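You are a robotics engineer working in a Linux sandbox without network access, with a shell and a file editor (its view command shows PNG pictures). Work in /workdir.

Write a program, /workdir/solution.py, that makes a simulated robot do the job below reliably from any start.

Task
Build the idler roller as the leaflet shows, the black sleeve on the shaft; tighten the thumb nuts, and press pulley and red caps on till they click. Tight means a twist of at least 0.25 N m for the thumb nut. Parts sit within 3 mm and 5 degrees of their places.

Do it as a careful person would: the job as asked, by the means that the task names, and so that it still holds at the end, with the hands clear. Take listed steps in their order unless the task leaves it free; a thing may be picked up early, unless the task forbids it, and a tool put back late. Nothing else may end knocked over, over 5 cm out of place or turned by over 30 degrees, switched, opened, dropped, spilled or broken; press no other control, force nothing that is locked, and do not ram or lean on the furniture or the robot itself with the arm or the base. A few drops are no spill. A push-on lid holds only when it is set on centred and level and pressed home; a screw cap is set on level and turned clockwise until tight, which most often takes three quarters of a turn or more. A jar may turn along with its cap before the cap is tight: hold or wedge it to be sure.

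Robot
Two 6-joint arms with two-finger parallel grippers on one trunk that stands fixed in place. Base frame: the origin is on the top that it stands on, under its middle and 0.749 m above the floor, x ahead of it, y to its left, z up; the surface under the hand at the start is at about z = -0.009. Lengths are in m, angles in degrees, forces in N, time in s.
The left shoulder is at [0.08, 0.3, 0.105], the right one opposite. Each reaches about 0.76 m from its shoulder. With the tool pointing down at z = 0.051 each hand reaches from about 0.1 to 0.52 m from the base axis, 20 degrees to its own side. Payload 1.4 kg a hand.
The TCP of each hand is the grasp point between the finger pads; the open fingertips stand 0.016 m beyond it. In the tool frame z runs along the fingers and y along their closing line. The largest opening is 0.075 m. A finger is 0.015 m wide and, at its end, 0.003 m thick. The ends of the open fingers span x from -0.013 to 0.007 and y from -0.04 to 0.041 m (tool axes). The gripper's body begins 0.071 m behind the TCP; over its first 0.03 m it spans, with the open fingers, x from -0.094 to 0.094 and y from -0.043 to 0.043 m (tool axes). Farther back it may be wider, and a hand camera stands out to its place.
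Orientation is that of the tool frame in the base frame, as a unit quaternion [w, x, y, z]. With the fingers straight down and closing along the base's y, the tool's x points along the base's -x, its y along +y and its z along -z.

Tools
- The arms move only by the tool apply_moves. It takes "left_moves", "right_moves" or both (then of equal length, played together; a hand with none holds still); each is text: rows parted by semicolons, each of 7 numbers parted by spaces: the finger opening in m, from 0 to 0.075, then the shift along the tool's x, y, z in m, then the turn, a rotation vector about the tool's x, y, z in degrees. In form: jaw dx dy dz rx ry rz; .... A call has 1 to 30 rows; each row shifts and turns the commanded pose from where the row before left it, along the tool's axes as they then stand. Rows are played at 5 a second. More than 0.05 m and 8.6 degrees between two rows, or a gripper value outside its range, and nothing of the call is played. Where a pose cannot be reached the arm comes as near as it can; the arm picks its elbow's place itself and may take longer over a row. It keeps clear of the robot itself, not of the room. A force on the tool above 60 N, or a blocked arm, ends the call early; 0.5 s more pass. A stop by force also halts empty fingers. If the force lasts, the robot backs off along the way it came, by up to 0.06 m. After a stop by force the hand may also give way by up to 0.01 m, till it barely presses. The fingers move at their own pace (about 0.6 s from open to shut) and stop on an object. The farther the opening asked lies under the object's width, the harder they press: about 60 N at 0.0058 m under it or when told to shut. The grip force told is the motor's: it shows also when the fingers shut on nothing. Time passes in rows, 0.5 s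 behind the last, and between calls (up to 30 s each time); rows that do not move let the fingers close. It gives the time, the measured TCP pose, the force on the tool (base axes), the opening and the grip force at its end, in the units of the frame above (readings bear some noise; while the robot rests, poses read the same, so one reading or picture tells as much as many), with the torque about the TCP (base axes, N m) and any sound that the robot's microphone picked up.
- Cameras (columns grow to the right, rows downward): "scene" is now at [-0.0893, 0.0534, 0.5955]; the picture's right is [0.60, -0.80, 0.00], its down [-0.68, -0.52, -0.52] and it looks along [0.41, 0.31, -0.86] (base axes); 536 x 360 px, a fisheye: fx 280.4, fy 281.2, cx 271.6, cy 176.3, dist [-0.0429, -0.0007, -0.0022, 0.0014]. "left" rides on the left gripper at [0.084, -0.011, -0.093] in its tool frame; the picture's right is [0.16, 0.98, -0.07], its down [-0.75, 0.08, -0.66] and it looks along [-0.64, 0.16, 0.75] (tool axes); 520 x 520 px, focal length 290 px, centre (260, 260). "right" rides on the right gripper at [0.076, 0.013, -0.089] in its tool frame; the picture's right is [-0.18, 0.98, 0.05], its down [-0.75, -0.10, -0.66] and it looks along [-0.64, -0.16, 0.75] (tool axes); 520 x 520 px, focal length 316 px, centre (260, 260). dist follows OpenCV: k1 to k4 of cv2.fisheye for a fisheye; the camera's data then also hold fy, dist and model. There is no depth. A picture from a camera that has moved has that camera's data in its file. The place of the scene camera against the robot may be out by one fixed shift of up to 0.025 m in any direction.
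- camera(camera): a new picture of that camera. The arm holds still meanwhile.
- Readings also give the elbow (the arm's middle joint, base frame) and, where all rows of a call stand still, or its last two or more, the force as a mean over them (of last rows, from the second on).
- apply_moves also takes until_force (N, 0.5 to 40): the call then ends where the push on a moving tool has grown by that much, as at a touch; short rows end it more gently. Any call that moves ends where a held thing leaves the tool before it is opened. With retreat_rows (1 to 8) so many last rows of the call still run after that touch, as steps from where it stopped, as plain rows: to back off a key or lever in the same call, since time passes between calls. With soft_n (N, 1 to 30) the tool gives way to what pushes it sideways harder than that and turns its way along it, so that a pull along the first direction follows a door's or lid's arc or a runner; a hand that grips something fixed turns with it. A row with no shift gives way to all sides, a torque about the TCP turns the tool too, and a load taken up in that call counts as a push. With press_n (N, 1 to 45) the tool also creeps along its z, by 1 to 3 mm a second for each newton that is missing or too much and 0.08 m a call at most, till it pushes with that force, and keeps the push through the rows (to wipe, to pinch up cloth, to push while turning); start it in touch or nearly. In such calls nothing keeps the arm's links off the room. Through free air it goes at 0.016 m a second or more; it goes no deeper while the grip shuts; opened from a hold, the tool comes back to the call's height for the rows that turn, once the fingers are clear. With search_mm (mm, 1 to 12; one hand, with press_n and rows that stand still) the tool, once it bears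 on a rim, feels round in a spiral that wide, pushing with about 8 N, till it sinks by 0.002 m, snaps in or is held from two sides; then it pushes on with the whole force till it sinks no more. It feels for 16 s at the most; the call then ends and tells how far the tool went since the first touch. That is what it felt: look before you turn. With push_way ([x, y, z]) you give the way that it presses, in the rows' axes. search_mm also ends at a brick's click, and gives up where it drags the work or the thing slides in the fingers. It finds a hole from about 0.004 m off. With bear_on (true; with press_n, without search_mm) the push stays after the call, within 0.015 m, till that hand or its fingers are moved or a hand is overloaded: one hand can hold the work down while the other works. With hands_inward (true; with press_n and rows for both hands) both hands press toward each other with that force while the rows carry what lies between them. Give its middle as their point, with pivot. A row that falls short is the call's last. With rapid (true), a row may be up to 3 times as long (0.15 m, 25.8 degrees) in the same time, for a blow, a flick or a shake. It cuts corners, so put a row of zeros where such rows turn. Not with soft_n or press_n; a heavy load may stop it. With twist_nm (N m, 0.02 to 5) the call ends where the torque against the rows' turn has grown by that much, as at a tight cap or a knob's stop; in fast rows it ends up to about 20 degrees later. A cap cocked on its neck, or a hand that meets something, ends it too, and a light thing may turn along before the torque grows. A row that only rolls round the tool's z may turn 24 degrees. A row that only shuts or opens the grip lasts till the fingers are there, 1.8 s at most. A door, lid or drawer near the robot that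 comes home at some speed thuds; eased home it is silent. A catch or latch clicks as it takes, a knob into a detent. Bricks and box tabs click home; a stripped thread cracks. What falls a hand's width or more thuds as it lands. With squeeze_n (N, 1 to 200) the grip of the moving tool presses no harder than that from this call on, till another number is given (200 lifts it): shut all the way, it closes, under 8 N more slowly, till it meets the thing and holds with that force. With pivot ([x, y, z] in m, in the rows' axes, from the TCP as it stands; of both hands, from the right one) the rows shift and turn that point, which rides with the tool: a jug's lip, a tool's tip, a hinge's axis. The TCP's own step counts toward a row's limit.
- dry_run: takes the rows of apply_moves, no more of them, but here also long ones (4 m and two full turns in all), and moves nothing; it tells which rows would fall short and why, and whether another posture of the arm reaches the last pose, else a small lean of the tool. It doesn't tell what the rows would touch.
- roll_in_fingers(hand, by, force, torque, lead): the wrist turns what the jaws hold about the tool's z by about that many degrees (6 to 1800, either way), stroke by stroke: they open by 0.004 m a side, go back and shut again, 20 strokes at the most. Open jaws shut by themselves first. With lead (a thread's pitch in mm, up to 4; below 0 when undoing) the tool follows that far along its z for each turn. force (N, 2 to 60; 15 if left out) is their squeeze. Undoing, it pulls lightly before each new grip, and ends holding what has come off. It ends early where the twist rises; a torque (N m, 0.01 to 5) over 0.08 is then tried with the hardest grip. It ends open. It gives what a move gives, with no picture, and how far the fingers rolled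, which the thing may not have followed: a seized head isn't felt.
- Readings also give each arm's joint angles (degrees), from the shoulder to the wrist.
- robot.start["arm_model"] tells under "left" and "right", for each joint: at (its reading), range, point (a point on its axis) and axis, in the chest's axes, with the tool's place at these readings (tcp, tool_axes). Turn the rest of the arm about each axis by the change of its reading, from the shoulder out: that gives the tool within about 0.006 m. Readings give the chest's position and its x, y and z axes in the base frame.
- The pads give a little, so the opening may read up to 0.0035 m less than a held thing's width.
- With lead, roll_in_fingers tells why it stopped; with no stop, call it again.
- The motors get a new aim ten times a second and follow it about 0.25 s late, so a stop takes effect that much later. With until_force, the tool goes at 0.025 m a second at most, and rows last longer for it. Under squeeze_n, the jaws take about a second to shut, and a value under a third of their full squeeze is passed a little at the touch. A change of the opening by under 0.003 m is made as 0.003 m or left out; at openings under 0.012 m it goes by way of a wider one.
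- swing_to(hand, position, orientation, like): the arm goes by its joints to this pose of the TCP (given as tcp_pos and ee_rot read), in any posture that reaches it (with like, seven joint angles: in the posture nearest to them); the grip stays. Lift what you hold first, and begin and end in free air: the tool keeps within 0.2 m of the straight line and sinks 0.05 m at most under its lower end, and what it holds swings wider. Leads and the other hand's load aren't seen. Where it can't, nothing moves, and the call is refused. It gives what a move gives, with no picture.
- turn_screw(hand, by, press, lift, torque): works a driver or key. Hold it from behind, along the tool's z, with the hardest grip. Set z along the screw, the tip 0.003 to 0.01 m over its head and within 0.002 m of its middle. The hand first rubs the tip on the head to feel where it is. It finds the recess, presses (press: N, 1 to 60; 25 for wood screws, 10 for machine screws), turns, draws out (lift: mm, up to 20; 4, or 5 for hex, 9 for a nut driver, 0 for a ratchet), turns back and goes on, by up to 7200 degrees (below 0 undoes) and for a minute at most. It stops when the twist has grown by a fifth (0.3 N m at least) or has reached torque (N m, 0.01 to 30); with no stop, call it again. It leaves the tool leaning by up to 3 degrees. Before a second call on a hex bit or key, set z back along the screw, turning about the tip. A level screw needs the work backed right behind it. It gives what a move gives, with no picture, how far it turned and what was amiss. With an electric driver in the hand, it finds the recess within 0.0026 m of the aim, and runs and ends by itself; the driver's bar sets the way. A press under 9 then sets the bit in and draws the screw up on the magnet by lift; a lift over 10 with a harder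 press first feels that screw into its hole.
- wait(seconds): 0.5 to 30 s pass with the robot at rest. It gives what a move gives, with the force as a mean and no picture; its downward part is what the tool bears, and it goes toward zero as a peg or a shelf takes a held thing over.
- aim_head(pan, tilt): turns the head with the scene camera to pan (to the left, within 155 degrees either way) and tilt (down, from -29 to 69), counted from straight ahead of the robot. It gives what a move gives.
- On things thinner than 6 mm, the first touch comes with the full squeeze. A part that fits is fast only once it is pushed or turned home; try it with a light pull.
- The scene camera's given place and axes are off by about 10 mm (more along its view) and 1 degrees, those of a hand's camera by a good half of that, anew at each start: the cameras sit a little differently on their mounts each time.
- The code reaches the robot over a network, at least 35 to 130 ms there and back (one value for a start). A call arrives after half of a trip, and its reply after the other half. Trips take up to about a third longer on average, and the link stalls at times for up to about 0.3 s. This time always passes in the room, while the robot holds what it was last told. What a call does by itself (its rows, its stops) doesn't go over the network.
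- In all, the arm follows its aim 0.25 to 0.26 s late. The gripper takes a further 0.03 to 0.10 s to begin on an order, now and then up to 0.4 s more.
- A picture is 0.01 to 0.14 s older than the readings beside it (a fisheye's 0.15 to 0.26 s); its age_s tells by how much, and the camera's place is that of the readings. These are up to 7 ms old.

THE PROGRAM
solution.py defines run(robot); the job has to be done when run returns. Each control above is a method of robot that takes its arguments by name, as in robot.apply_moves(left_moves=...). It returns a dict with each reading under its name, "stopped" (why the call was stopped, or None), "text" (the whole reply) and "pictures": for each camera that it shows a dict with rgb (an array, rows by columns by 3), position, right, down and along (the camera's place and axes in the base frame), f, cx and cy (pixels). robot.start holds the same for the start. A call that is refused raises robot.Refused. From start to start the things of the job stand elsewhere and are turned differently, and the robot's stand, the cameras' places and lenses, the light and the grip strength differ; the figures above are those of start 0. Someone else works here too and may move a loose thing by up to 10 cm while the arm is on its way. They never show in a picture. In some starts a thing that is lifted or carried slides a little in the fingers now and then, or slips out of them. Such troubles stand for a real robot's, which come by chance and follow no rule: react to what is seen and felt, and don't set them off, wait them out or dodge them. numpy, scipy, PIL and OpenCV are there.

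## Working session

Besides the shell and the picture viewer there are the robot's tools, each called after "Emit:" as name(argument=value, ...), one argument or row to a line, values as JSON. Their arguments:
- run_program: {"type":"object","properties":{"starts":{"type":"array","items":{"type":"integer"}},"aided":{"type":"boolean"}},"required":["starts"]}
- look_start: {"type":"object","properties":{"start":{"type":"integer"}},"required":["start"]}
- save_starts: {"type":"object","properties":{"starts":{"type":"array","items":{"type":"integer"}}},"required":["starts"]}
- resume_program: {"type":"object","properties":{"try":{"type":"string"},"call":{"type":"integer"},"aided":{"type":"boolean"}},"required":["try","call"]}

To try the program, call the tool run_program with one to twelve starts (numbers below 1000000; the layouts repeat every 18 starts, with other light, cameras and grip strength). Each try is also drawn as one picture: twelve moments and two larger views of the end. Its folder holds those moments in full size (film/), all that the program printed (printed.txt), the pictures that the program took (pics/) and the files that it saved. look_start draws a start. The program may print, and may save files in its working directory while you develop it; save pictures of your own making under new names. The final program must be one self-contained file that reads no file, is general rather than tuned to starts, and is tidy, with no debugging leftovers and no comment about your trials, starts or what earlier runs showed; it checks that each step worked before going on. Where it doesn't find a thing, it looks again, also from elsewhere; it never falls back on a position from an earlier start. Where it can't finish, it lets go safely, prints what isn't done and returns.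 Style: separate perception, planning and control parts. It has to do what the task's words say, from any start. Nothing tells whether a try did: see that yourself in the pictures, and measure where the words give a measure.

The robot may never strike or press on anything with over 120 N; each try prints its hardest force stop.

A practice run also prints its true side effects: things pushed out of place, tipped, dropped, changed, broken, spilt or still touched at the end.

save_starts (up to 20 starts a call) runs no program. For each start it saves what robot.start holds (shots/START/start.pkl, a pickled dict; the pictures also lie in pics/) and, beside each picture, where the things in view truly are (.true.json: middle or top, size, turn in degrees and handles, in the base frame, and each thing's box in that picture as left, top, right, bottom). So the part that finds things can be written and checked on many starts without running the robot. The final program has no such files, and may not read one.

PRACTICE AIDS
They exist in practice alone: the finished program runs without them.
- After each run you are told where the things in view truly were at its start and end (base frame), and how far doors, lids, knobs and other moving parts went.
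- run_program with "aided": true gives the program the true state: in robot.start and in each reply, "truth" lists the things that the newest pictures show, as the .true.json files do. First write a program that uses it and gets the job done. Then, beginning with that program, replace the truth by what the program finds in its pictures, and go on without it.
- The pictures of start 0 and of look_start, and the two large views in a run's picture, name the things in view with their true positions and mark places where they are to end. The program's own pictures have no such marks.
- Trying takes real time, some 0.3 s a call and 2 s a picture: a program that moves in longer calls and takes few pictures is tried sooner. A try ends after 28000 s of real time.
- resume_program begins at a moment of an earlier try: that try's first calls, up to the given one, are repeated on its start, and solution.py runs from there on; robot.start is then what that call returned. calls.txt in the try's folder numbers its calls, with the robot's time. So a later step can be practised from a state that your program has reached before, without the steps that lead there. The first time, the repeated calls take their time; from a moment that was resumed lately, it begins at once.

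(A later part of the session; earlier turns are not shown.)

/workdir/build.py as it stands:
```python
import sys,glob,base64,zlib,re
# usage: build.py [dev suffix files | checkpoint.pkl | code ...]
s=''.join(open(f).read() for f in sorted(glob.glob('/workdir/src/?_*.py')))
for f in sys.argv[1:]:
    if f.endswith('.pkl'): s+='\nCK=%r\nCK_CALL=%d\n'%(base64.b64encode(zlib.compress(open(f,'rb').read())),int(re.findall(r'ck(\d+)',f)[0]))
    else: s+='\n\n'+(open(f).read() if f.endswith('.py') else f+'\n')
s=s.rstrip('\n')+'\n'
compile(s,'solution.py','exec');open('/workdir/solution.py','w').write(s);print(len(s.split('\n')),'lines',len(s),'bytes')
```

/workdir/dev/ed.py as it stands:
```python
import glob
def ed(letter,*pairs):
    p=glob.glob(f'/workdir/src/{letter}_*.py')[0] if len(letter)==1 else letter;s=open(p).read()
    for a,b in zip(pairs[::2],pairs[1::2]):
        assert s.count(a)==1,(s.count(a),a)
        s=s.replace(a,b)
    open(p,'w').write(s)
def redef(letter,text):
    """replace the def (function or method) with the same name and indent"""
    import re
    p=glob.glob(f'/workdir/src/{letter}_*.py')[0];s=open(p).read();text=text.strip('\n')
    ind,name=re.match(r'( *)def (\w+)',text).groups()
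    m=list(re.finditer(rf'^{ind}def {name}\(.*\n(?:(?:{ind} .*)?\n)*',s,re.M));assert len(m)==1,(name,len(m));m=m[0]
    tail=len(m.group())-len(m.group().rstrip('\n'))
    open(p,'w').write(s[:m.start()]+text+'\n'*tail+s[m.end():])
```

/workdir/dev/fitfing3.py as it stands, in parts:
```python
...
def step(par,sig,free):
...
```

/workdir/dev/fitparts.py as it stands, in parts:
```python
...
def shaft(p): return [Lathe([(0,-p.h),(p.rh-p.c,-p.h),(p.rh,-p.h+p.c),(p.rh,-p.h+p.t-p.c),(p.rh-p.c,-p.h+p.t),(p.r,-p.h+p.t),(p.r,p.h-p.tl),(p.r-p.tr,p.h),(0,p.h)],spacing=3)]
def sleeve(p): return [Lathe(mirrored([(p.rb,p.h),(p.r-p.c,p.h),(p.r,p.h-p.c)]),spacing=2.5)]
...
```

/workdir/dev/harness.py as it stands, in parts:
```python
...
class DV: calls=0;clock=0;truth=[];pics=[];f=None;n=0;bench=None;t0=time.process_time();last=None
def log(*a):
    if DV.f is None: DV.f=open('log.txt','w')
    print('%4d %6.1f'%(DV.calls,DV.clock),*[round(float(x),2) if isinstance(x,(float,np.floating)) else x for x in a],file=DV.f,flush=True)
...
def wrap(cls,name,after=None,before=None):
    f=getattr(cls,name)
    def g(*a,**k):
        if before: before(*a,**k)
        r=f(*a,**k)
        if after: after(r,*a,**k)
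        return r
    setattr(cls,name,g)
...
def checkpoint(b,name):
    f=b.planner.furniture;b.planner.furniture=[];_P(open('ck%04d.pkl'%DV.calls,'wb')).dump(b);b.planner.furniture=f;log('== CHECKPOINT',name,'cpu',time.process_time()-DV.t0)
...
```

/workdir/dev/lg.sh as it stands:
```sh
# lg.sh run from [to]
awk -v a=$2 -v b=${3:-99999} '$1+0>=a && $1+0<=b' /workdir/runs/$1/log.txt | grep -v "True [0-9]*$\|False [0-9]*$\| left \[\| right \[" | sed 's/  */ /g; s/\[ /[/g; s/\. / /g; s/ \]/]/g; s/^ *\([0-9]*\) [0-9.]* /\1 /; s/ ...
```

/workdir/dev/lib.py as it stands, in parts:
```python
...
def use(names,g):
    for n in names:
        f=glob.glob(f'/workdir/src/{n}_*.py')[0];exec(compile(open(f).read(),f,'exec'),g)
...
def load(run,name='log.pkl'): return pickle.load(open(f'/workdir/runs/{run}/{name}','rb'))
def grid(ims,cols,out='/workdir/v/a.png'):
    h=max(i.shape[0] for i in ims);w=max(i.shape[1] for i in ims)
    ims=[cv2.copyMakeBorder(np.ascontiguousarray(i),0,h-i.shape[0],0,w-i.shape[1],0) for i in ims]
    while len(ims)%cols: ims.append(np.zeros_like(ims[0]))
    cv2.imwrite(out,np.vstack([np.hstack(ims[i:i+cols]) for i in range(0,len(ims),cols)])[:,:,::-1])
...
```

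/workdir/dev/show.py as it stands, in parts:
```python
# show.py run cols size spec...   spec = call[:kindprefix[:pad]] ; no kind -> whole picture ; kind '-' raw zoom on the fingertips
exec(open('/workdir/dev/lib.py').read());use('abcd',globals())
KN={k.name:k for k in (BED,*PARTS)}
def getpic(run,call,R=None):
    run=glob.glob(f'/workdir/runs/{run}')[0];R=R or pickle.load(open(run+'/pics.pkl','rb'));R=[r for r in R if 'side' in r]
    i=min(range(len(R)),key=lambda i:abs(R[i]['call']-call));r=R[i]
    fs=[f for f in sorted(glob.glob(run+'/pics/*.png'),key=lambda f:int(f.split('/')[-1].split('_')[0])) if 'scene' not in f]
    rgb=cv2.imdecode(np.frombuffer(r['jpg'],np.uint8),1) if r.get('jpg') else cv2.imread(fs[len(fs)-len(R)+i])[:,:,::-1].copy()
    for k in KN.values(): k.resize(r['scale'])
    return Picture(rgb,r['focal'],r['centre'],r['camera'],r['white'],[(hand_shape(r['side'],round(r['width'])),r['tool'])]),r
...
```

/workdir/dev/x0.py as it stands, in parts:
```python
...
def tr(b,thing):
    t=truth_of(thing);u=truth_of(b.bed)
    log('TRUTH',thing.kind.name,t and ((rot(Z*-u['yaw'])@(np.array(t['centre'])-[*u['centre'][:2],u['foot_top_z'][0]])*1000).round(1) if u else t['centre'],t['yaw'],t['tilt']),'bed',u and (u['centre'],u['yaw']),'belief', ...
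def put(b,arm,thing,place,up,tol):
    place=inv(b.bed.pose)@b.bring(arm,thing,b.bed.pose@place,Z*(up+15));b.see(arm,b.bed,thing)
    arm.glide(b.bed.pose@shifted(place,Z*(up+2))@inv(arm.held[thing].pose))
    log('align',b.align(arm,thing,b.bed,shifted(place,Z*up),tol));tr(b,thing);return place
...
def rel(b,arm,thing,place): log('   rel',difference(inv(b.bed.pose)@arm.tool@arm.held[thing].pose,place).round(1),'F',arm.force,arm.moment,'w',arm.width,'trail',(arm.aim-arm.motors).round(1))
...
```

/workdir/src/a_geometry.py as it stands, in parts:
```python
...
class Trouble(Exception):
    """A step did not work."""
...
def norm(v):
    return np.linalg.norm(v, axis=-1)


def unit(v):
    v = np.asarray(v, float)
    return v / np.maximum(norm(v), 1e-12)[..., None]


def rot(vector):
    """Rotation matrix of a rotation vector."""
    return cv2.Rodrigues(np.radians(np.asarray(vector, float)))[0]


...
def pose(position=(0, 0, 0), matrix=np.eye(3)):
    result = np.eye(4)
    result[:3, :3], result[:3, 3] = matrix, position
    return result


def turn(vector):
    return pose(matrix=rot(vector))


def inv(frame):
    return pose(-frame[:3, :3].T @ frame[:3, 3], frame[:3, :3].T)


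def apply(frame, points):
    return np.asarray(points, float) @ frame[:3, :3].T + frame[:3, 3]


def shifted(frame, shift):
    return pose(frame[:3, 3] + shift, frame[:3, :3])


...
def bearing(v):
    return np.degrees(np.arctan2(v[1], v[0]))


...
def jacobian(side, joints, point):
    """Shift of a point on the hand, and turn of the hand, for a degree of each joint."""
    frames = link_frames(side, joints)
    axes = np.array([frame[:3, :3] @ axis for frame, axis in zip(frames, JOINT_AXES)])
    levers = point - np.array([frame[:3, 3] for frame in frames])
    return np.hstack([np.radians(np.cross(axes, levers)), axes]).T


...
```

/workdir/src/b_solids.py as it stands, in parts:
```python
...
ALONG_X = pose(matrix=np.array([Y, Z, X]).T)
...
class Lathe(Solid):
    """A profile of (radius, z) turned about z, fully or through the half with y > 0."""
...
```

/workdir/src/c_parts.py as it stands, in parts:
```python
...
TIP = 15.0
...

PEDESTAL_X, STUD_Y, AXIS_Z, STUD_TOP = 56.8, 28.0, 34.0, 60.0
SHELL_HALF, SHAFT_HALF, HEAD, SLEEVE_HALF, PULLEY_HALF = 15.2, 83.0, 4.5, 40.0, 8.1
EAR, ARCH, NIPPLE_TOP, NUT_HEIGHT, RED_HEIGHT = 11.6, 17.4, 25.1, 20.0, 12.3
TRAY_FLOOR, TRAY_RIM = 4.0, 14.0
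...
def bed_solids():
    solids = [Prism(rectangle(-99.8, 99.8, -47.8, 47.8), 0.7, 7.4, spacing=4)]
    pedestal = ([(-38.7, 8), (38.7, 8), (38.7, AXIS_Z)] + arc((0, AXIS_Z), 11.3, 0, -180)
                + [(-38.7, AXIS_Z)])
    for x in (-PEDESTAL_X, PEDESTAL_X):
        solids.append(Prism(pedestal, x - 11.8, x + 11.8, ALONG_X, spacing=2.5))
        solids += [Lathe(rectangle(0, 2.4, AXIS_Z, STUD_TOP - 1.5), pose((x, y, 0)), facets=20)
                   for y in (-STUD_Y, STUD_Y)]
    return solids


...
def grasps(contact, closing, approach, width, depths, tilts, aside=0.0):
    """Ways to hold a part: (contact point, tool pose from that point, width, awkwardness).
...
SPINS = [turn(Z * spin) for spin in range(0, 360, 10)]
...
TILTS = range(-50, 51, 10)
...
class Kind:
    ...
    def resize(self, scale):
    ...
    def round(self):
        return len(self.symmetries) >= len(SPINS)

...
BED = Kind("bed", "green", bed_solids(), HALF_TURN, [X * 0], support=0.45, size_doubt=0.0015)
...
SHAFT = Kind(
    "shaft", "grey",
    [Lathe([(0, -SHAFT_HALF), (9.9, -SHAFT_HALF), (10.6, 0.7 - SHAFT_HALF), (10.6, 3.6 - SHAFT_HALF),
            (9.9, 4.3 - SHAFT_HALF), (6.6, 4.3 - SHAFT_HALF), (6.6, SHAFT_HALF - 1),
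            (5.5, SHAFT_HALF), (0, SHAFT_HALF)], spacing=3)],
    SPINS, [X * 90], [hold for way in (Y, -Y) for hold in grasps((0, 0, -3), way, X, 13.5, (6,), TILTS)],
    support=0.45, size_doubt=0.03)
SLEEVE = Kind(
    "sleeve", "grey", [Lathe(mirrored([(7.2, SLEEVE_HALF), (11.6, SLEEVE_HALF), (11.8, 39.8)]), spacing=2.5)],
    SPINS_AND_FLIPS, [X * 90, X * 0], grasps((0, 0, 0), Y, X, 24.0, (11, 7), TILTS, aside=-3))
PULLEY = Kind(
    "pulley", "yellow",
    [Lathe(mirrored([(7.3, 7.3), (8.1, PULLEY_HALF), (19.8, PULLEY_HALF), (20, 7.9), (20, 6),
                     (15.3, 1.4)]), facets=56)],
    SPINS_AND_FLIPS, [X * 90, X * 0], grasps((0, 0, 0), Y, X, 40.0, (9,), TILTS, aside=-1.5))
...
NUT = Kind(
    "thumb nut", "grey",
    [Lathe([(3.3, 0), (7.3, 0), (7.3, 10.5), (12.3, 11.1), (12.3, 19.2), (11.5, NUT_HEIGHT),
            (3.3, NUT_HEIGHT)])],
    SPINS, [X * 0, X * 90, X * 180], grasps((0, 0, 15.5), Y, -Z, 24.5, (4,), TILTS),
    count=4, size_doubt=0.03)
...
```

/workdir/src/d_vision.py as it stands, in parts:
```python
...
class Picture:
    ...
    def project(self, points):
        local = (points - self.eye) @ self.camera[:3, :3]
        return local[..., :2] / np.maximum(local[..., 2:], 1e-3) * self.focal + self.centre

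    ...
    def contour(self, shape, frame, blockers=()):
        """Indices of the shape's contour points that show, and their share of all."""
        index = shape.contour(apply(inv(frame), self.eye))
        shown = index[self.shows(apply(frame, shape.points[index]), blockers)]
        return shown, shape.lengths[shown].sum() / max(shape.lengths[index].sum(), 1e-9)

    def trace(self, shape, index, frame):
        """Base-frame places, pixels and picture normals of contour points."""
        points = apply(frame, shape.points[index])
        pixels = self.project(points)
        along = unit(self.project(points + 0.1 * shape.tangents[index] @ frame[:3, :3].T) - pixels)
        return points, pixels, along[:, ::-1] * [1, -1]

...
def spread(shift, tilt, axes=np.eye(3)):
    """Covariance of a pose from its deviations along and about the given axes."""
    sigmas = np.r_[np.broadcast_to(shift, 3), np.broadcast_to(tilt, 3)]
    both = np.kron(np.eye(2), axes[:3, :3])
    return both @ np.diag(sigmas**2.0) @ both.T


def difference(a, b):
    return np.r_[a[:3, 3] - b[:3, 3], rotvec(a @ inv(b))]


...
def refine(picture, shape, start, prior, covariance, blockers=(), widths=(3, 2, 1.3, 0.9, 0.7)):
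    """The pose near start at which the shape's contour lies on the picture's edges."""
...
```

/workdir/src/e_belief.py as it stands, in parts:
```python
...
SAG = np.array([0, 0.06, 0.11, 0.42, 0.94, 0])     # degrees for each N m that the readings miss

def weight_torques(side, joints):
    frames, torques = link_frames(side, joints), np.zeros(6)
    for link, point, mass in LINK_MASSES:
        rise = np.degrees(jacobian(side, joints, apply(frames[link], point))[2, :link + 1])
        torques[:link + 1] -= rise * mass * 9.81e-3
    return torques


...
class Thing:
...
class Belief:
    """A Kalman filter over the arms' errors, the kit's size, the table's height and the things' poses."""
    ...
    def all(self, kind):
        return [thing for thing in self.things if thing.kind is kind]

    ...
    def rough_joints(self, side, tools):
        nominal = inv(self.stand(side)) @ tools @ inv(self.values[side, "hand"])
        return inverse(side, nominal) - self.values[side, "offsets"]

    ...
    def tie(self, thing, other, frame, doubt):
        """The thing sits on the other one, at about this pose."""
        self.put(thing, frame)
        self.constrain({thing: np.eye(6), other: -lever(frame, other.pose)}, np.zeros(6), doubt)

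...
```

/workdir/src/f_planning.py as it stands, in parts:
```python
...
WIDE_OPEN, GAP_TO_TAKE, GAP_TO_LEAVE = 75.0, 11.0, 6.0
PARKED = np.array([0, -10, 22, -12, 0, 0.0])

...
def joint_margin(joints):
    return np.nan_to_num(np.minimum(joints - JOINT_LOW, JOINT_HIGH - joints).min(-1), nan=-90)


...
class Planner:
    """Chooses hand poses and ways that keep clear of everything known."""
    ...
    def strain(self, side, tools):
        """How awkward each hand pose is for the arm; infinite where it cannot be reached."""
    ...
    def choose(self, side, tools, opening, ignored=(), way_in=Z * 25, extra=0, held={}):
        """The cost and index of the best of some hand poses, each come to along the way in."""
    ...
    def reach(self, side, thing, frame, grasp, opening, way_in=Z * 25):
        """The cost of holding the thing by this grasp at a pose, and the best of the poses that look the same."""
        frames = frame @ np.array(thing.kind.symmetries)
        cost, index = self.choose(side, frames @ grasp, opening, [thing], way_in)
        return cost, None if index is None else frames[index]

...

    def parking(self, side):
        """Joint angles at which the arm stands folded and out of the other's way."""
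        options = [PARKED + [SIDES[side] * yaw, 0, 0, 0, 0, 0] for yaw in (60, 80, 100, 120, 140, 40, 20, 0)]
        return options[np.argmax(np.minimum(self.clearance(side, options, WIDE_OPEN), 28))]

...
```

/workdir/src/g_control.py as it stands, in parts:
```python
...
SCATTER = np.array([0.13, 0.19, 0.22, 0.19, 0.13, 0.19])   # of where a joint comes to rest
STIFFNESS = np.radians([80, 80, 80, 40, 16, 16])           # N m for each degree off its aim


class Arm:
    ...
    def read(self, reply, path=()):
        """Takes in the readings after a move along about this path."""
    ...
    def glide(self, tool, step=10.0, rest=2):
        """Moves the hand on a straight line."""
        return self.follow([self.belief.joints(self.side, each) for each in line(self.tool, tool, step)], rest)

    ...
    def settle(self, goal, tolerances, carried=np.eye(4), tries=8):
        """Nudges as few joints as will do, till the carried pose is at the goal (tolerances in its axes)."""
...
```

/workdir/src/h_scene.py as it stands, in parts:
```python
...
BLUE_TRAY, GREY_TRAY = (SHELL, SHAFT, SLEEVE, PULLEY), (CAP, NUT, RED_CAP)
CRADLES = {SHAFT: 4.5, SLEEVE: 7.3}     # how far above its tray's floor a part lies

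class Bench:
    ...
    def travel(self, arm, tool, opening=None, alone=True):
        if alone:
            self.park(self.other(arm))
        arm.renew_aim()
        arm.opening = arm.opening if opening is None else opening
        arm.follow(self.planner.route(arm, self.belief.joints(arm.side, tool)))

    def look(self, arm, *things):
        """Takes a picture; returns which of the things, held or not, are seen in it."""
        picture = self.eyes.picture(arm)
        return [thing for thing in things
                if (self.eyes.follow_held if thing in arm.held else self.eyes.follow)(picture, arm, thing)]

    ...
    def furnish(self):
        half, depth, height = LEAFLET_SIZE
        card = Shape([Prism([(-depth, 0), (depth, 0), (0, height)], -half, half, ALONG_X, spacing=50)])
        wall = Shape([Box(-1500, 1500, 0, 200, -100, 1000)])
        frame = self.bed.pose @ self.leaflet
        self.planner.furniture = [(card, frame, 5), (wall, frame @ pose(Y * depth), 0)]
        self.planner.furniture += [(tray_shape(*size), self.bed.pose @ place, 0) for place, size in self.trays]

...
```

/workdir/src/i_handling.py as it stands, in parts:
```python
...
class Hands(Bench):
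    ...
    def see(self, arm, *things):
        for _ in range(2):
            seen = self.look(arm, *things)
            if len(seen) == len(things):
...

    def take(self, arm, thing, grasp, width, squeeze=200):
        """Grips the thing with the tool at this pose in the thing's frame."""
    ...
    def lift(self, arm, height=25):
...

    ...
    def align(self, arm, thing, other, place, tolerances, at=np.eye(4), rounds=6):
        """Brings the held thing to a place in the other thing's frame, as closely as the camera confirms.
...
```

View /workdir/v/a.png

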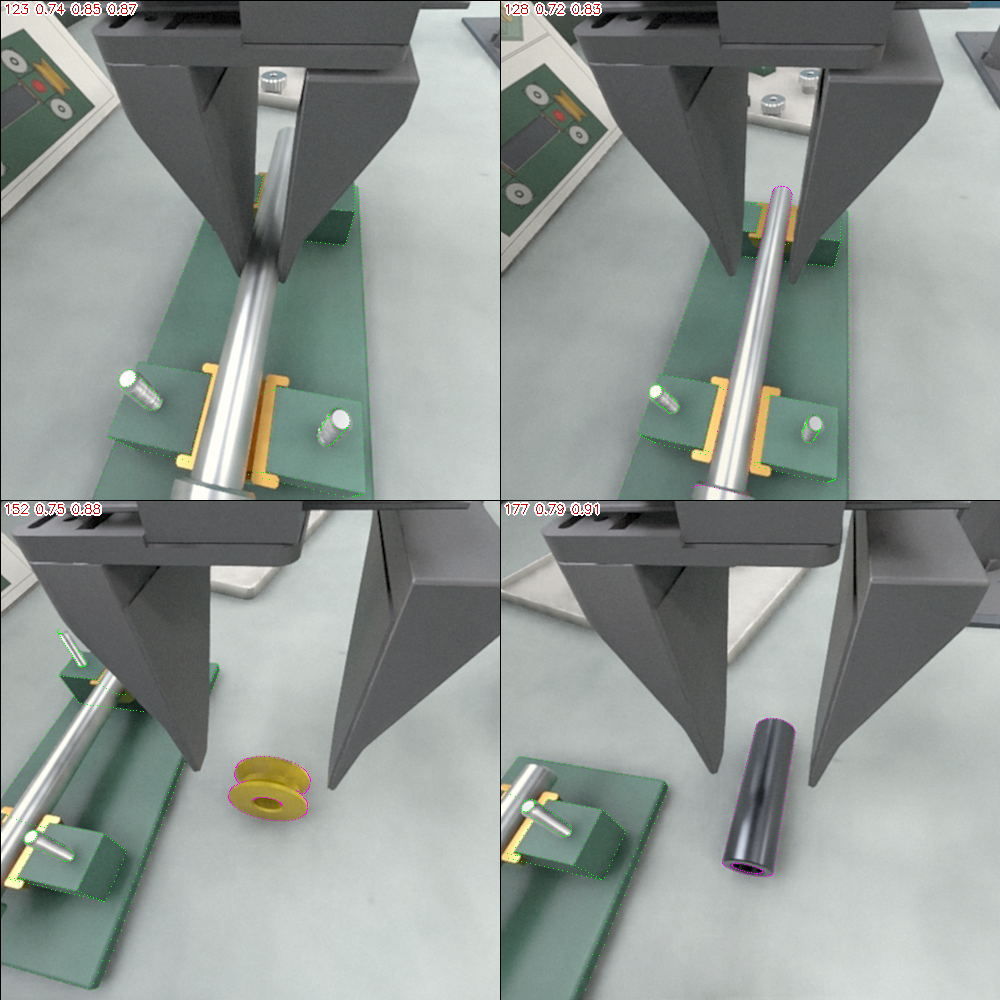

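```bash
cd /workdir && python - <<'EOF'
exec(open('dev/ed.py').read())
ed('c','56.8, 28.0, 34.0, 60.0','56.8, 28.0, 35.3, 59.8','0.7, 7.4, spacing=4','2.0, 8.7, spacing=4','(-38.7, 8), (38.7, 8)','(-38.7, 9.3), (38.7, 9.3)','STUD_TOP - 1.5','STUD_TOP',
'''[Lathe([(0, -SHAFT_HALF), (9.9, -SHAFT_HALF), (10.6, 0.7 - SHAFT_HALF), (10.6, 3.6 - SHAFT_HALF),
            (9.9, 4.3 - SHAFT_HALF), (6.6, 4.3 - SHAFT_HALF), (6.6, SHAFT_HALF - 1),
            (5.5, SHAFT_HALF), (0, SHAFT_HALF)], spacing=3)]''','''[Lathe([(0, -SHAFT_HALF), (10.2, -SHAFT_HALF), (10.9, 0.7 - SHAFT_HALF), (10.9, 3.6 - SHAFT_HALF),
            (10.2, HEAD - SHAFT_HALF), (6.95, HEAD - SHAFT_HALF), (6.95, SHAFT_HALF - 1.2),
            (5.8, SHAFT_HALF), (0, SHAFT_HALF)], spacing=3)]''','15.2, 83.0, 4.5,','15.2, 83.0, 4.3,')
EOF
cat > /tmp/t.py <<'EOF'
__name__='x';exec(open('/workdir/dev/show.py').read())
ims=[]
for run,c in (('020_start8',101),('020_start8',177),('012_start13',57),('011_start8',51)):
    P,r=getpic(run,c);p=[q for n,q in r['things'] if n=='shaft'] or [P.camera@f['pose'] for f in r['fits'] if f['kind']=='shaft']
    p=p[0];bed=r['things'][0][1]
    if c==177: p=bed@pose((-1,0,32.8))@ALONG_X
    f=refine(P,SHAFT.shape,p,p,spread(3,.5 if c==177 else 2));print(c,difference(f.pose,p),f.support,(inv(bed)@f.pose)[:3,3])
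    for z in (-80,80):
        u=P.project(apply(f.pose,Z*z*r['scale']));h=22*P.focal/norm(apply(f.pose,Z*z)-P.eye);k=125/h
        im=cv2.warpAffine(P.rgb,np.array([[k,0,125-u[0]*k],[0,k,125-u[1]*k]]),(250,250),flags=cv2.INTER_CUBIC)
        i,_=P.contour(SHAFT.shape,f.pose)
        for q in (P.trace(SHAFT.shape,i,f.pose)[1]-u)*k+125: cv2.circle(im,tuple(int(x) for x in q.round()),1,(255,0,0),-1)
        ims.append(im)
grid(ims,4)
EOF
python /tmp/t.py; python - <<'EOF'
import pickle,numpy as np
L=pickle.load(open('/workdir/dev/layouts.pkl','rb'));R={}
for k in L:
    s=[t for t in L[k] if t['name']=='bearing bed'][0]['size'][0]/.2
    for t in L[k]: R.setdefault(t['name'],[]).append(np.array(t['size'])*1000/s)
for n,v in R.items(): print(n,np.mean(v,0).round(2),np.std(v,0).round(2))
EOF
```

```text
101 [-0.17 -1.96 -3.94 -2.12 -0.11 -0.09] 0.7532752180476256 [-318.54   94.52   15.16]
177 [-1.01  0.49 -1.51 -0.2   0.01  0.26] 0.6512992041423865 [-1.46 -1.03 31.29]
57 [ 0.22 -0.05 -0.76 -0.01  0.    0.13] 0.6333003329296676 [-263.88  107.75   16.98]
51 [-1.76 -1.67  1.46  0.3   0.02  0.23] 0.5021717875436013 [-318.97   92.23   17.23]
bearing bed [200.    95.95  59.94] [0.   0.35 0.35]
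bearing shell [30.3  30.07 14.89] [0.3  0.25 0.21]
idler shaft [ 22.03  22.03 166.  ] [0.38 0.38 0.35]
roller sleeve [23.93 23.93 80.01] [0.35 0.35 0.28]
bearing cap [23.93 77.92 24.97] [0.35 0.28 0.35]
belt pulley [39.92 39.92 15.94] [0.29 0.29 0.24]
thumb nut [24.97 24.97 20.08] [0.34 0.34 0.35]
idler shaft tray [240.27 260.1   24.5 ] [0.45 0.49 0.16]
idler cap tray [249.82 264.5   14.16] [14.71 18.44  1.1 ]
nipple cap [13.84 13.84 12.8 ] [0.22 0.22 0.21]
idler roller leaflet [434.04 199.45 273.86] [16.08  7.39 10.15]
```

View /workdir/v/a.png

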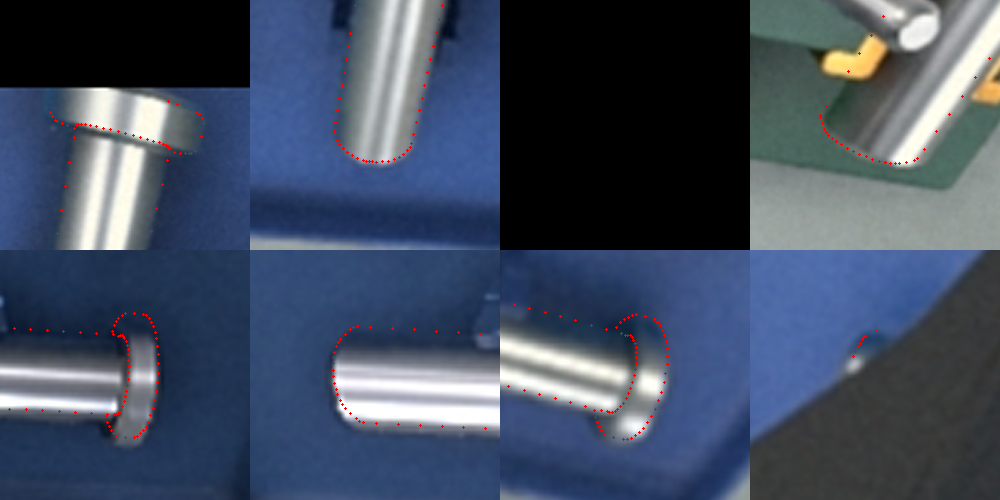

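```bash
cd /workdir && python - <<'EOF'
exec(open('dev/ed.py').read())
ed('c','15.2, 83.0, 4.3,','15.2, 83.0, 5.0,','(10.9, 3.6 - SHAFT_HALF)','(10.9, 4.3 - SHAFT_HALF)','(12.3, 11.1), (12.3, 19.2), (11.5, NUT','(12.45, 11.1), (12.45, 19.2), (11.7, NUT','25.1, 20.0, 12.3','25.1, 20.0, 12.6','way, X, 13.5','way, X, 14.0')
ed('h','SHAFT: 4.5, SLEEVE: 7.3','SHAFT: 4.0, SLEEVE: 7.2')
ed('g','STIFFNESS = np.radians([80, 80, 80, 40, 16, 16])           # N m for each degree off its aim\n','')
ed('e','''

def weight_torques''','''STIFFNESS = np.radians([80, 80, 80, 40, 16, 16])    # N m for each degree that a joint is off its aim


def push_torques(side, joints, point, force):
    return np.degrees(jacobian(side, joints, point)[:3]).T @ force / 1000


def weight_torques''')
ed('f','''    def parking(''','''    def pushing(self, side, point, way, opening, ignored):
        """A hand pose whose fingertips both touch a face at this point, and can push it hard along a level way."""
        tips = np.array([(x, y * (opening / 2 + 1), TIP) for x in (-5, 7) for y in (-1, 1)])
        tools = []
        for rise, yaw, roll in itertools.product(range(15, 66, 5), range(-60, 61, 10), range(0, 360, 180 if opening else 20)):
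            along = rot(Z * yaw) @ way * np.cos(np.radians(rise)) - Z * np.sin(np.radians(rise))
            closing = rot(along * roll) @ unit(np.cross(way, along))
            axes = np.array([np.cross(closing, along), closing, along]).T
            middle = axes @ tips.mean(0)
            tools.append(pose(point - middle - way * ((tips @ axes.T - middle) @ way).max(), axes))
        tools = np.array(tools)
        tools, extra = tools[np.isfinite(self.strain(side, tools))], []
        for tool, joints in zip(tools, self.belief.rough_joints(side, tools)):
            torques = push_torques(side, joints, point, way * HARDEST_PUSH)
            give = torques * (1 / STIFFNESS + SAG)
            extra.append(4 * np.radians(give) @ torques - 6 * tool[2, 2] if joint_margin(joints + give) > 2 else np.inf)
        _, index = self.choose(side, tools, opening, ignored, -20 * way, np.array(extra))
        if index is None:
            raise Trouble(f"the {side} hand cannot get at the end of the shaft")
        return tools[index]

    def parking(''','''PARKED =''','''HARDEST_PUSH = 48.0
PARKED =''')
EOF
cat > /tmp/t.py <<'EOF'
exec(open('/workdir/dev/lib.py').read());use('abcdef',globals())
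L=pickle.load(open('/workdir/dev/layouts.pkl','rb'))
for k in range(18):
    b=[t for t in L[k] if t['name']=='bearing bed'][0];yaw=b['yaw']%180-180;B=Belief();F=pose([*np.array(b['centre'][:2])*1000,B.table],rot(Z*yaw));B.put(Thing(BED,F),F);P=Planner(B,{});o=[]
    for side,x,w,op in(('left',-77,1,0),('right',92,-1,20)):
        p=apply(F,[x,0,34]);way=F[:3,0]*w
        try: T=P.pushing(side,p,way,op,[])
        except Trouble: o.append('NONE');continue
        j=B.joints(side,T);tq=push_torques(side,j,p,way*48);g=tq*(1/STIFFNESS+SAG)
        o+=['rise %2d yaw %3d'%(round(np.degrees(np.arcsin(-T[2,2]))),round((bearing(T[:,2])-bearing(way)+180)%360-180)),j[3:].round(),tq[3:].round(1),'give %d'%(np.radians(g)@tq/48*1000)]
    print(k,*o)
EOF
time python /tmp/t.py
```

```text
0 rise 20 yaw  30 [-15. -66. -25.] [ 3.6 -0.   0.3] give 93 rise 15 yaw  60 [-23.  76.  16.] [-4.9  2.3 -0.1] give 50
1 rise 25 yaw  20 [-19. -56. -14.] [ 3.6 -0.7  0.3] give 75 rise 35 yaw  10 [-41.  49.  33.] [-5.4  3.7  0. ] give 155
2 rise 15 yaw -10 [-68. -75.  30.] [-1.5 -0.   0.6] give 95 rise 35 yaw   0 [-41.  52. -66.] [1.6 2.6 0.1] give 59
3 rise 25 yaw -20 [-25. -53. 100.] [ 0.7 -2.4 -0.4] give 32 rise 25 yaw  40 [ -11.   58. -109.] [-1.6  4.2 -0.1] give 77
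4 rise 25 yaw -10 [-21. -57. 108.] [ 1.1 -1.5 -0.6] give 57 rise 25 yaw  30 [-40.  66.  38.] [-3.9  4.1 -0. ] give 86
5 rise 25 yaw -10 [-13. -51.  99.] [ 1.7 -1.1 -0.6] give 59 rise 25 yaw  30 [-49.  66.  27.] [-4.5  3.  -0. ] give 80
6 rise 15 yaw  20 [-45. -76.  -8.] [ 2.  -1.8  0.4] give 110 rise 20 yaw  40 [-53.  71.  21.] [-4.5  2.6 -0.1] give 62
7 rise 15 yaw  10 [-25. -73. -35.] [ 1.7 -2.   0.5] give 70 rise 25 yaw  30 [-58.  65.  21.] [-4.7  2.4 -0. ] give 73
8 rise 15 yaw   0 [-38. -74. -18.] [ 0.6 -2.3  0.5] give 45 rise 30 yaw  20 [-58.  60.  38.] [-4.2  4.   0. ] give 89
9 rise 20 yaw  30 [-17. -68. -18.] [ 3.5 -0.4  0.3] give 104 rise 15 yaw  60 [-32.  76.  14.] [-4.9  2.1 -0.1] give 54
10 rise 15 yaw  10 [-13. -66. -56.] [ 2.1 -1.6  0.5] give 56 rise 25 yaw  30 [-55.  65.  18.] [-4.9  2.  -0. ] give 78
11 rise 15 yaw -50 [-23. -76.   6.] [-4.  -1.4  0.6] give 43 rise 35 yaw -20 [-21.  51. -26.] [4.  1.4 0.1] give 99
12 rise 15 yaw -20 [-68. -75.  30.] [-2.3  0.5  0.5] give 76 rise 35 yaw  20 [-15.  27. -55.] [3.2 3.  0.1] give 60
13 rise 15 yaw  10 [-62. -76.  -5.] [ 1.  -2.1  0.5] give 57 rise 25 yaw  30 [-50.  66.  34.] [-4.1  3.8 -0. ] give 74
14 rise 15 yaw -30 [-67. -75.  20.] [-3.2  0.7  0.4] give 62 rise 35 yaw   0 [-20.  44. -43.] [3.  1.9 0.1] give 68
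15 rise 15 yaw  10 [-17. -70. -46.] [ 1.9 -1.8  0.5] give 65 rise 25 yaw  30 [-62.  65.  16.] [-4.9  1.8 -0. ] give 73
16 rise 15 yaw  60 [-34. -75.  -1.] [ 4.5  0.5 -0.3] give 112 rise 20 yaw -40 [-50. -69. -13.] [-5.  -1.7  0.1] give 65
17 rise 25 yaw  20 [-20. -61.  -4.] [ 3.2 -1.   0.2] give 86 rise 15 yaw  50 [-41.  76.  11.] [-4.6  1.4 -0.1] give 52
real	0m8.856s
user	0m8.926s
sys	0m0.055s
```

```bash
cd /workdir && cat > dev/x4.py <<'EOF'
TOP=Hands
def axis(x,s): return pose((x*s,0,(AXIS_Z-.3)*s))@ALONG_X
def main(b):
    B=b.belief;s=B.scale;shaft,sleeve,pulley=(B.all(k)[0] for k in (SHAFT,SLEEVE,PULLEY));L,R=b.arms['left'],b.arms['right']
    b.bed.pose=shifted(b.bed.pose,Z*-1.27);B.values['table']-=1.27;b.furnish()
    B.tie(shaft,b.bed,b.bed.pose@axis(-1,s),spread((.1,.1,1),.05,b.bed.pose@axis(0,s)))
    SLEEVE.holds=grasps((0,0,-22),Y,X,24.0,(9,),TILTS,aside=-3);SLEEVE.resize(s)
    best=(np.inf,)
    for i,g in enumerate(SLEEVE.grasps):
        fr=b.bed.pose@axis(0,s)@turn(X*180)@np.array(SPINS)
        c,k=b.planner.choose('right',fr@g,30,[sleeve,shaft],b.bed.pose[:3,0]*130+Z*15);c2,f2=b.planner.reach('right',sleeve,sleeve.pose,g,35)
        c+=((TILTS[i]-20)/10)**2;log(i,c,c2,k is not None and (inv(b.bed.pose)@fr[k]@g)[:3,[0,2]].T.ravel())
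        if c+c2<best[0]: best=(c+c2,g,inv(b.bed.pose)@fr[k],f2)
    _,g,place,f2=best;b.place=place
    b.take(R,sleeve,inv(sleeve.pose)@f2@g,24*s);b.lift(R,50);b.see(R,sleeve)
    b.travel(R,b.bed.pose@shifted(place,X*140+Z*5)@inv(R.held[sleeve].pose));b.look(R,b.bed,shaft,sleeve)
    way=b.bed.pose[:3,0];T=inv(shaft.pose)@b.planner.pushing('left',apply(shaft.pose,Z*(-83*s-4)),way,0,[])
    b.travel(L,shifted(shaft.pose@T,-way*15+Z*10),0,alone=False);b.look(L,b.bed,shaft)
    L.glide(shaft.pose@T);b.look(L,b.bed,shaft);L.settle(shifted(shaft.pose@T,way*3),(1.5,1.5,1.5,3,3,3));b.look(L,b.bed,shaft);tr(b,shaft)
    b.look(R,b.bed,shaft,sleeve);tip=apply(inv(b.bed.pose)@shaft.pose,Z*83*s)[0];log('tip',tip);b.tip=tip
    log(b.align(R,sleeve,b.bed,shifted(place,X*(tip+40*s+4)),(.5,.5,1.5,1.2,1.2,4),pose(Z*40*s)));tr(b,sleeve);checkpoint(b,'aligned')
    for d in (-2,-8,-13):
        R.glide(b.bed.pose@shifted(place,X*(tip+40*s+d))@inv(R.held[sleeve].pose),2);rel(b,R,sleeve,shifted(place,X*(tip+40*s)))
    b.look(R,b.bed,sleeve);tr(b,sleeve);tr(b,shaft);checkpoint(b,'in')
EOF
python build.py dev/harness.py dev/x0.py dev/x4.py runs/020_start8/ck0179.pkl
```

```text
1941 lines 297874 bytes
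```

Emit:
resume_program(
  try="020_start8",
  call=179,
  aided=true,
)

```text
start 8: the program ran to its end; ended at 276 s after 0 calls; force stops 0; side effects: none; picture: runs/021_start8/film.png
truly, at the start (base frame, m): bearing bed middle [0.3, 0.084, 0.025], turned -90.0 degrees; bearing shell middle [0.231, 0.367, 0.007], turned -153.0 degrees; bearing shell middle [0.259, 0.305, 0.007], turned -6.0 degrees; idler shaft middle [0.393, 0.401, 0.015], turned 5.0 degrees; roller sleeve middle [0.322, 0.443, 0.019], turned -175.0 degrees; bearing cap middle [0.39, -0.19, 0.012], turned 44.0 degrees; bearing cap middle [0.377, -0.274, 0.012], turned -126.0 degrees; belt pulley middle [0.329, 0.336, 0.019], turned 5.0 degrees; nipple cap middle [0.352, -0.316, 0.006], turned -104.0 degrees; thumb nut middle [0.328, -0.148, 0.01], turned 164.0 degrees; thumb nut middle [0.296, -0.209, 0.01], turned 166.0 degrees; nipple cap middle [0.378, -0.336, 0.006], turned 92.0 degrees; thumb nut middle [0.281, -0.265, 0.01], turned -167.0 degrees; thumb nut middle [0.264, -0.339, 0.01], turned -18.0 degrees; idler cap tray middle [0.338, -0.268, 0.003], turned -106.0 degrees; idler shaft tray middle [0.311, 0.393, 0.008], turned -85.0 degrees
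truly, at the end (base frame, m): bearing bed middle [0.3, 0.084, 0.025], turned -90.0 degrees; bearing shell middle [0.3, 0.029, 0.023], turned 90.0 degrees; idler shaft middle [0.3, 0.085, 0.03], turned 180.0 degrees; roller sleeve middle [0.2, -0.016, 0.008], turned 1.0 degrees; bearing cap middle [0.377, -0.274, 0.012], turned -126.0 degrees; belt pulley middle [0.198, 0.088, 0.016], turned -179.0 degrees; thumb nut middle [0.296, -0.209, 0.01], turned 166.0 degrees; thumb nut middle [0.281, -0.265, 0.01], turned -167.0 degrees; thumb nut middle [0.264, -0.339, 0.01], turned -18.0 degrees; idler cap tray middle [0.338, -0.268, 0.003], turned -106.0 degrees; idler roller leaflet middle [0.58, 0.078, 0.129], turned -92.0 degrees; idler shaft tray middle [0.311, 0.393, 0.008], turned -85.0 degrees
n main
    _,g,place,f2=best;b.place=place
    ^^^^^^^^^^^^
ValueError: not enough values to unpack (expected 4, got 1)
```

```bash
cd /workdir && sh dev/lg.sh 021_start8 179 | cut -c1-220; grep -A25 Traceback runs/021_start8/log.txt | tail -8
```

```text
179 0 inf inf False
179 1 inf inf False
179 2 inf inf False
179 3 inf inf False
179 4 inf 4.81 False
179 5 inf 2.14 False
179 6 inf 2.55 False
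179 7 inf 2.78 False
179 8 inf inf False
179 9 inf inf False
179 10 inf inf False
179 Traceback (most recent call last):
179 scale 97.28 table -5.01
179 END cpu 0.96
 179    0.0    thumb nut [ 297.7 -214.6   10.7] [-0. -0.  1.] 0.0 False 3
 179    0.0    red cap [ 376.3 -344.6    6.3] [-0.  0.  1.] -0.0 False 3
 179    0.0    red cap [ 350.7 -323.3    6.4] [-0.  0.  1.] -0.0 False 3
 179    0.0    shell [305.9  23.8  21.5] [ 0.03  1.   -0.  ] -1.0 True 7
 179    0.0    shell [309.1 133.9  21.2] [ 0.03  1.   -0.01] -1.0 True 7
 179    0.0    shell [273.3 303.1   6.8] [ 0.99 -0.13  0.  ] 1.0 False 3
 179    0.0    shell [247.5 365.8   6.5] [0.9  0.43 0.  ] 1.0 False 3
 179    0.0    shaft [307.   79.7  29.1] [-0.03 -1.   -0.  ] 1.0 False 7
```

```bash
cd /workdir && sed -i 's/b.bed.pose\[:3,0\]\*130+Z\*15/Z*25/; s/24.0,(9,)/24.0,(7,)/; s/;log(i,c,c2,.*$//' dev/x4.py && python build.py dev/harness.py dev/x0.py dev/x4.py runs/020_start8/ck0179.pkl
```

```text
1941 lines 297777 bytes
```

Emit:
resume_program(
  try="020_start8",
  call=179,
  aided=true,
)

```text
start 8: the program ran to its end; ended at 302 s after 14 calls; force stops 0; side effects: none; picture: runs/022_start8/film.png
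truly, at the start (base frame, m): bearing bed middle [0.3, 0.084, 0.025], turned -90.0 degrees; bearing shell middle [0.231, 0.367, 0.007], turned -153.0 degrees; bearing shell middle [0.259, 0.305, 0.007], turned -6.0 degrees; idler shaft middle [0.393, 0.401, 0.015], turned 5.0 degrees; roller sleeve middle [0.322, 0.443, 0.019], turned -175.0 degrees; bearing cap middle [0.39, -0.19, 0.012], turned 44.0 degrees; bearing cap middle [0.377, -0.274, 0.012], turned -126.0 degrees; belt pulley middle [0.329, 0.336, 0.019], turned 5.0 degrees; nipple cap middle [0.352, -0.316, 0.006], turned -104.0 degrees; thumb nut middle [0.328, -0.148, 0.01], turned 164.0 degrees; thumb nut middle [0.296, -0.209, 0.01], turned 166.0 degrees; nipple cap middle [0.378, -0.336, 0.006], turned 92.0 degrees; thumb nut middle [0.281, -0.265, 0.01], turned -167.0 degrees; thumb nut middle [0.264, -0.339, 0.01], turned -18.0 degrees; idler cap tray middle [0.338, -0.268, 0.003], turned -106.0 degrees; idler shaft tray middle [0.311, 0.393, 0.008], turned -85.0 degrees
truly, at the end (base frame, m): bearing bed middle [0.3, 0.084, 0.025], turned -90.0 degrees; bearing shell middle [0.3, 0.029, 0.023], turned 90.0 degrees; bearing shell middle [0.232, 0.367, 0.007], turned -153.0 degrees; bearing shell middle [0.259, 0.305, 0.007], turned -6.0 degrees; idler shaft middle [0.3, 0.085, 0.03], turned 180.0 degrees; roller sleeve middle [0.2, -0.016, 0.008], turned 1.0 degrees; belt pulley middle [0.198, 0.088, 0.016], turned -179.0 degrees; thumb nut middle [0.296, -0.209, 0.01], turned 166.0 degrees; thumb nut middle [0.281, -0.265, 0.01], turned -167.0 degrees; idler shaft tray middle [0.311, 0.393, 0.008], turned -85.0 degrees; idler cap tray middle [0.338, -0.268, 0.003], turned -106.0 degrees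; idler roller leaflet middle [0.58, 0.078, 0.129], turned -92.0 degrees
uble(f"the fingers do not get round the {thing.kind.name}")
<run_path>.Trouble: the fingers do not get round the sleeve
```

```bash
cd /workdir && sh dev/lg.sh 022_start8 179 | cut -c1-220; grep -A25 Traceback runs/022_start8/log.txt | grep -v "^ *[0-9]" | tail -8
```

```text
184 sleeve s0.91 v1.00 [0.8 -0.9 0.3 0.9 -0 0.1] m3
186 sleeve s0.92 v1.00 [-0.8 0.7 -0.3 0.4 0 0.1] m7
186 settle True 0 [-1.6 -0.6 -1.4 -0.2 -0.3 0]
188 sleeve s0.83 v1.00 [0.4 1.3 -0.2 0.3 -0 0.1] m3
193 settle False 5 [-3.4 -1.3 0.4 0 -0.6 -0]
193 Traceback (most recent call last):
193 scale 97.26 table -5.19
193 END cpu 1.07
    ~~~~^^^
  File "solution.py", line 1928, in main
    b.take(R,sleeve,inv(sleeve.pose)@f2@g,24*s);b.lift(R,50);b.see(R,sleeve)
    ~~~~~~^^^^^^^^^^^^^^^^^^^^^^^^^^^^^^^^^^^^^
  File "solution.py", line 1764, in take
    raise Trouble(f"the fingers do not get round the {thing.kind.name}")
<run_path>.Trouble: the fingers do not get round the sleeve
```

```bash
cd /workdir && tail -7 runs/022_start8/calls.txt | cut -c1-260; python dev/show.py 022_start8 2 400 186 188; cat >> dev/harness.py <<'EOF'
def _n0(s,step): DV.nj=s.joints;DV.na=s.aim-s.motors
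def verbose(): wrap(Arm,'nudge',lambda r,s,step:log('      nudge',step.round(2),'got',(s.joints-DV.nj).round(2),'lead',DV.na.round(1),(s.aim-s.motors).round(1),s.force),_n0)
EOF
sed -i 's/    B=b.belief;s=B.scale;shaft/    verbose();B=b.belief;s=B.scale;shaft/' dev/x4.py;  python build.py dev/harness.py dev/x0.py dev/x4.py runs/020_start8/ck0179.pkl
```

```text
187 295.7 s apply_moves
188 295.8 s camera
189 297.1 s apply_moves
190 298.4 s apply_moves
191 299.6 s apply_moves
192 300.8 s apply_moves
193 302.1 s apply_moves
1943 lines 298014 bytes
```

View /workdir/v/a.png

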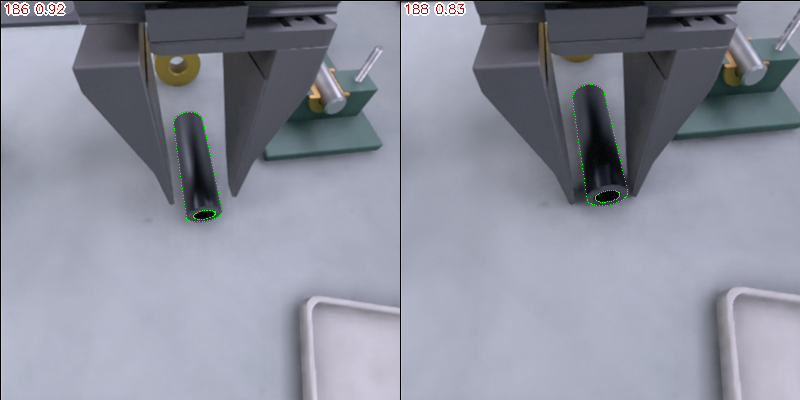

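Emit:
resume_program(
  try="020_start8",
  call=179,
  aided=true,
)

```text
start 8: the program ran to its end; ended at 303 s after 14 calls; force stops 0; side effects: none; picture: runs/023_start8/film.png
truly, at the start (base frame, m): bearing bed middle [0.3, 0.084, 0.025], turned -90.0 degrees; bearing shell middle [0.231, 0.367, 0.007], turned -153.0 degrees; bearing shell middle [0.259, 0.305, 0.007], turned -6.0 degrees; idler shaft middle [0.393, 0.401, 0.015], turned 5.0 degrees; roller sleeve middle [0.322, 0.443, 0.019], turned -175.0 degrees; bearing cap middle [0.39, -0.19, 0.012], turned 44.0 degrees; bearing cap middle [0.377, -0.274, 0.012], turned -126.0 degrees; belt pulley middle [0.329, 0.336, 0.019], turned 5.0 degrees; nipple cap middle [0.352, -0.316, 0.006], turned -104.0 degrees; thumb nut middle [0.328, -0.148, 0.01], turned 164.0 degrees; thumb nut middle [0.296, -0.209, 0.01], turned 166.0 degrees; nipple cap middle [0.378, -0.336, 0.006], turned 92.0 degrees; thumb nut middle [0.281, -0.265, 0.01], turned -167.0 degrees; thumb nut middle [0.264, -0.339, 0.01], turned -18.0 degrees; idler cap tray middle [0.338, -0.268, 0.003], turned -106.0 degrees; idler shaft tray middle [0.311, 0.393, 0.008], turned -85.0 degrees
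truly, at the end (base frame, m): bearing bed middle [0.3, 0.084, 0.025], turned -90.0 degrees; bearing shell middle [0.3, 0.029, 0.023], turned 90.0 degrees; bearing shell middle [0.232, 0.367, 0.007], turned -153.0 degrees; bearing shell middle [0.259, 0.305, 0.007], turned -6.0 degrees; idler shaft middle [0.3, 0.085, 0.03], turned 180.0 degrees; roller sleeve middle [0.2, -0.016, 0.008], turned 1.0 degrees; belt pulley middle [0.198, 0.088, 0.016], turned -179.0 degrees; thumb nut middle [0.296, -0.209, 0.01], turned 166.0 degrees; thumb nut middle [0.281, -0.265, 0.01], turned -167.0 degrees; idler shaft tray middle [0.311, 0.393, 0.008], turned -85.0 degrees; idler cap tray middle [0.338, -0.268, 0.003], turned -106.0 degrees; idler roller leaflet middle [0.58, 0.078, 0.129], turned -92.0 degrees
uble(f"the fingers do not get round the {thing.kind.name}")
<run_path>.Trouble: the fingers do not get round the sleeve
```

```bash
cd /workdir && sh dev/lg.sh 023_start8 179 | cut -c1-220 | head -30
```

```text
184 sleeve s0.91 v1.00 [1.1 -1 0.2 0.8 -0.1 -0] m2
186 sleeve s0.93 v1.00 [-1 0.8 0.1 0.5 0 0.2] m11
186 settle True 0 [-2.2 0.1 -1.8 -0 -0.5 0.2]
188 sleeve s0.83 v1.00 [0.6 1.3 -0.1 0.4 -0.1 0.3] m4
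189 nudge [0 0 0 -1.12 0 0.32] got [0.01 0 0.01 -0.1 0.02 0] lead [0.3 1.6 0.5 -1.2 0.9 -0.5] [0.3 1.6 0.5 -2 0.9 1.1] [0.2 -1 4.6]
190 nudge [0 0 0 -1.02 0 0.38] got [0 0.01 0 -0.02 0 0.13] lead [0.3 1.6 0.5 -2 0.9 1.1] [0.3 1.6 0.5 -2.6 0.9 1.3] [0.9 -0.1 4.3]
191 nudge [0 0 0 -0.99 0 0.27] got [0 0 0 0 0 0.15] lead [0.3 1.6 0.5 -2.6 0.9 1.3] [0.3 1.6 0.5 -3 0.9 1.3] [-0.6 -1.7 5]
192 nudge [0 0 0 -0.99 0 0.13] got [0 0 0 0 0 0.] lead [0.3 1.6 0.5 -3 0.9 1.3] [0.3 1.6 0.5 -3.3 0.9 1.3] [-0.7 -2.2 4.6]
193 nudge [0 0 0 -0.99 0 0.13] got [0 0.01 0 -0 0 0.11] lead [0.3 1.6 0.5 -3.3 0.9 1.3] [0.3 1.6 0.5 -3.4 0.9 1.2] [-1.9 -2.3 3.9]
193 settle False 5 [-4 -1.7 0.2 0.1 -0.7 0.1]
193 Traceback (most recent call last):
193 scale 97.25 table -5.21
193 END cpu 1.11
```

```bash
cd /workdir && sed -i 's/verbose();//; s/24.0,(7,),TILTS,aside=-3/24.0,(5,),TILTS,aside=1/' dev/x4.py;  python build.py dev/harness.py dev/x0.py dev/x4.py runs/020_start8/ck0179.pkl
```

```text
1943 lines 298003 bytes
```

Emit:
resume_program(
  try="020_start8",
  call=179,
  aided=true,
)

```text
start 8: the program ran to its end; ended at 311 s after 16 calls; force stops 0; side effects: idler sleeve is still touched; idler pulley is still touched; picture: runs/024_start8/film.png
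truly, at the start (base frame, m): bearing bed middle [0.3, 0.084, 0.025], turned -90.0 degrees; bearing shell middle [0.231, 0.367, 0.007], turned -153.0 degrees; bearing shell middle [0.259, 0.305, 0.007], turned -6.0 degrees; idler shaft middle [0.393, 0.401, 0.015], turned 5.0 degrees; roller sleeve middle [0.322, 0.443, 0.019], turned -175.0 degrees; bearing cap middle [0.39, -0.19, 0.012], turned 44.0 degrees; bearing cap middle [0.377, -0.274, 0.012], turned -126.0 degrees; belt pulley middle [0.329, 0.336, 0.019], turned 5.0 degrees; nipple cap middle [0.352, -0.316, 0.006], turned -104.0 degrees; thumb nut middle [0.328, -0.148, 0.01], turned 164.0 degrees; thumb nut middle [0.296, -0.209, 0.01], turned 166.0 degrees; nipple cap middle [0.378, -0.336, 0.006], turned 92.0 degrees; thumb nut middle [0.281, -0.265, 0.01], turned -167.0 degrees; thumb nut middle [0.264, -0.339, 0.01], turned -18.0 degrees; idler cap tray middle [0.338, -0.268, 0.003], turned -106.0 degrees; idler shaft tray middle [0.311, 0.393, 0.008], turned -85.0 degrees
truly, at the end (base frame, m): bearing bed middle [0.426, 0.144, 0.025], turned -81.0 degrees; bearing shell middle [0.435, 0.09, 0.023], turned 99.0 degrees; bearing shell middle [0.417, 0.199, 0.023], turned 99.0 degrees; bearing shell middle [0.232, 0.367, 0.007], turned -153.0 degrees; bearing shell middle [0.259, 0.305, 0.007], turned -6.0 degrees; idler shaft middle [0.426, 0.145, 0.03], turned -171.0 degrees; roller sleeve middle [0.352, 0.172, 0.138], turned 24.0 degrees; bearing cap middle [0.39, -0.19, 0.012], turned 44.0 degrees; bearing cap middle [0.377, -0.274, 0.012], turned -126.0 degrees; thumb nut middle [0.264, -0.339, 0.01], turned -18.0 degrees; idler shaft tray middle [0.311, 0.393, 0.008], turned -85.0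 degrees; idler roller leaflet middle [0.585, 0.077, 0.129], turned -91.0 degrees; idler cap tray middle [0.338, -0.268, 0.003], turned -106.0 degrees
 in row 30 (right hand): the arm was blocked (forearm on something outside); the commanded pose is now the measured one
```

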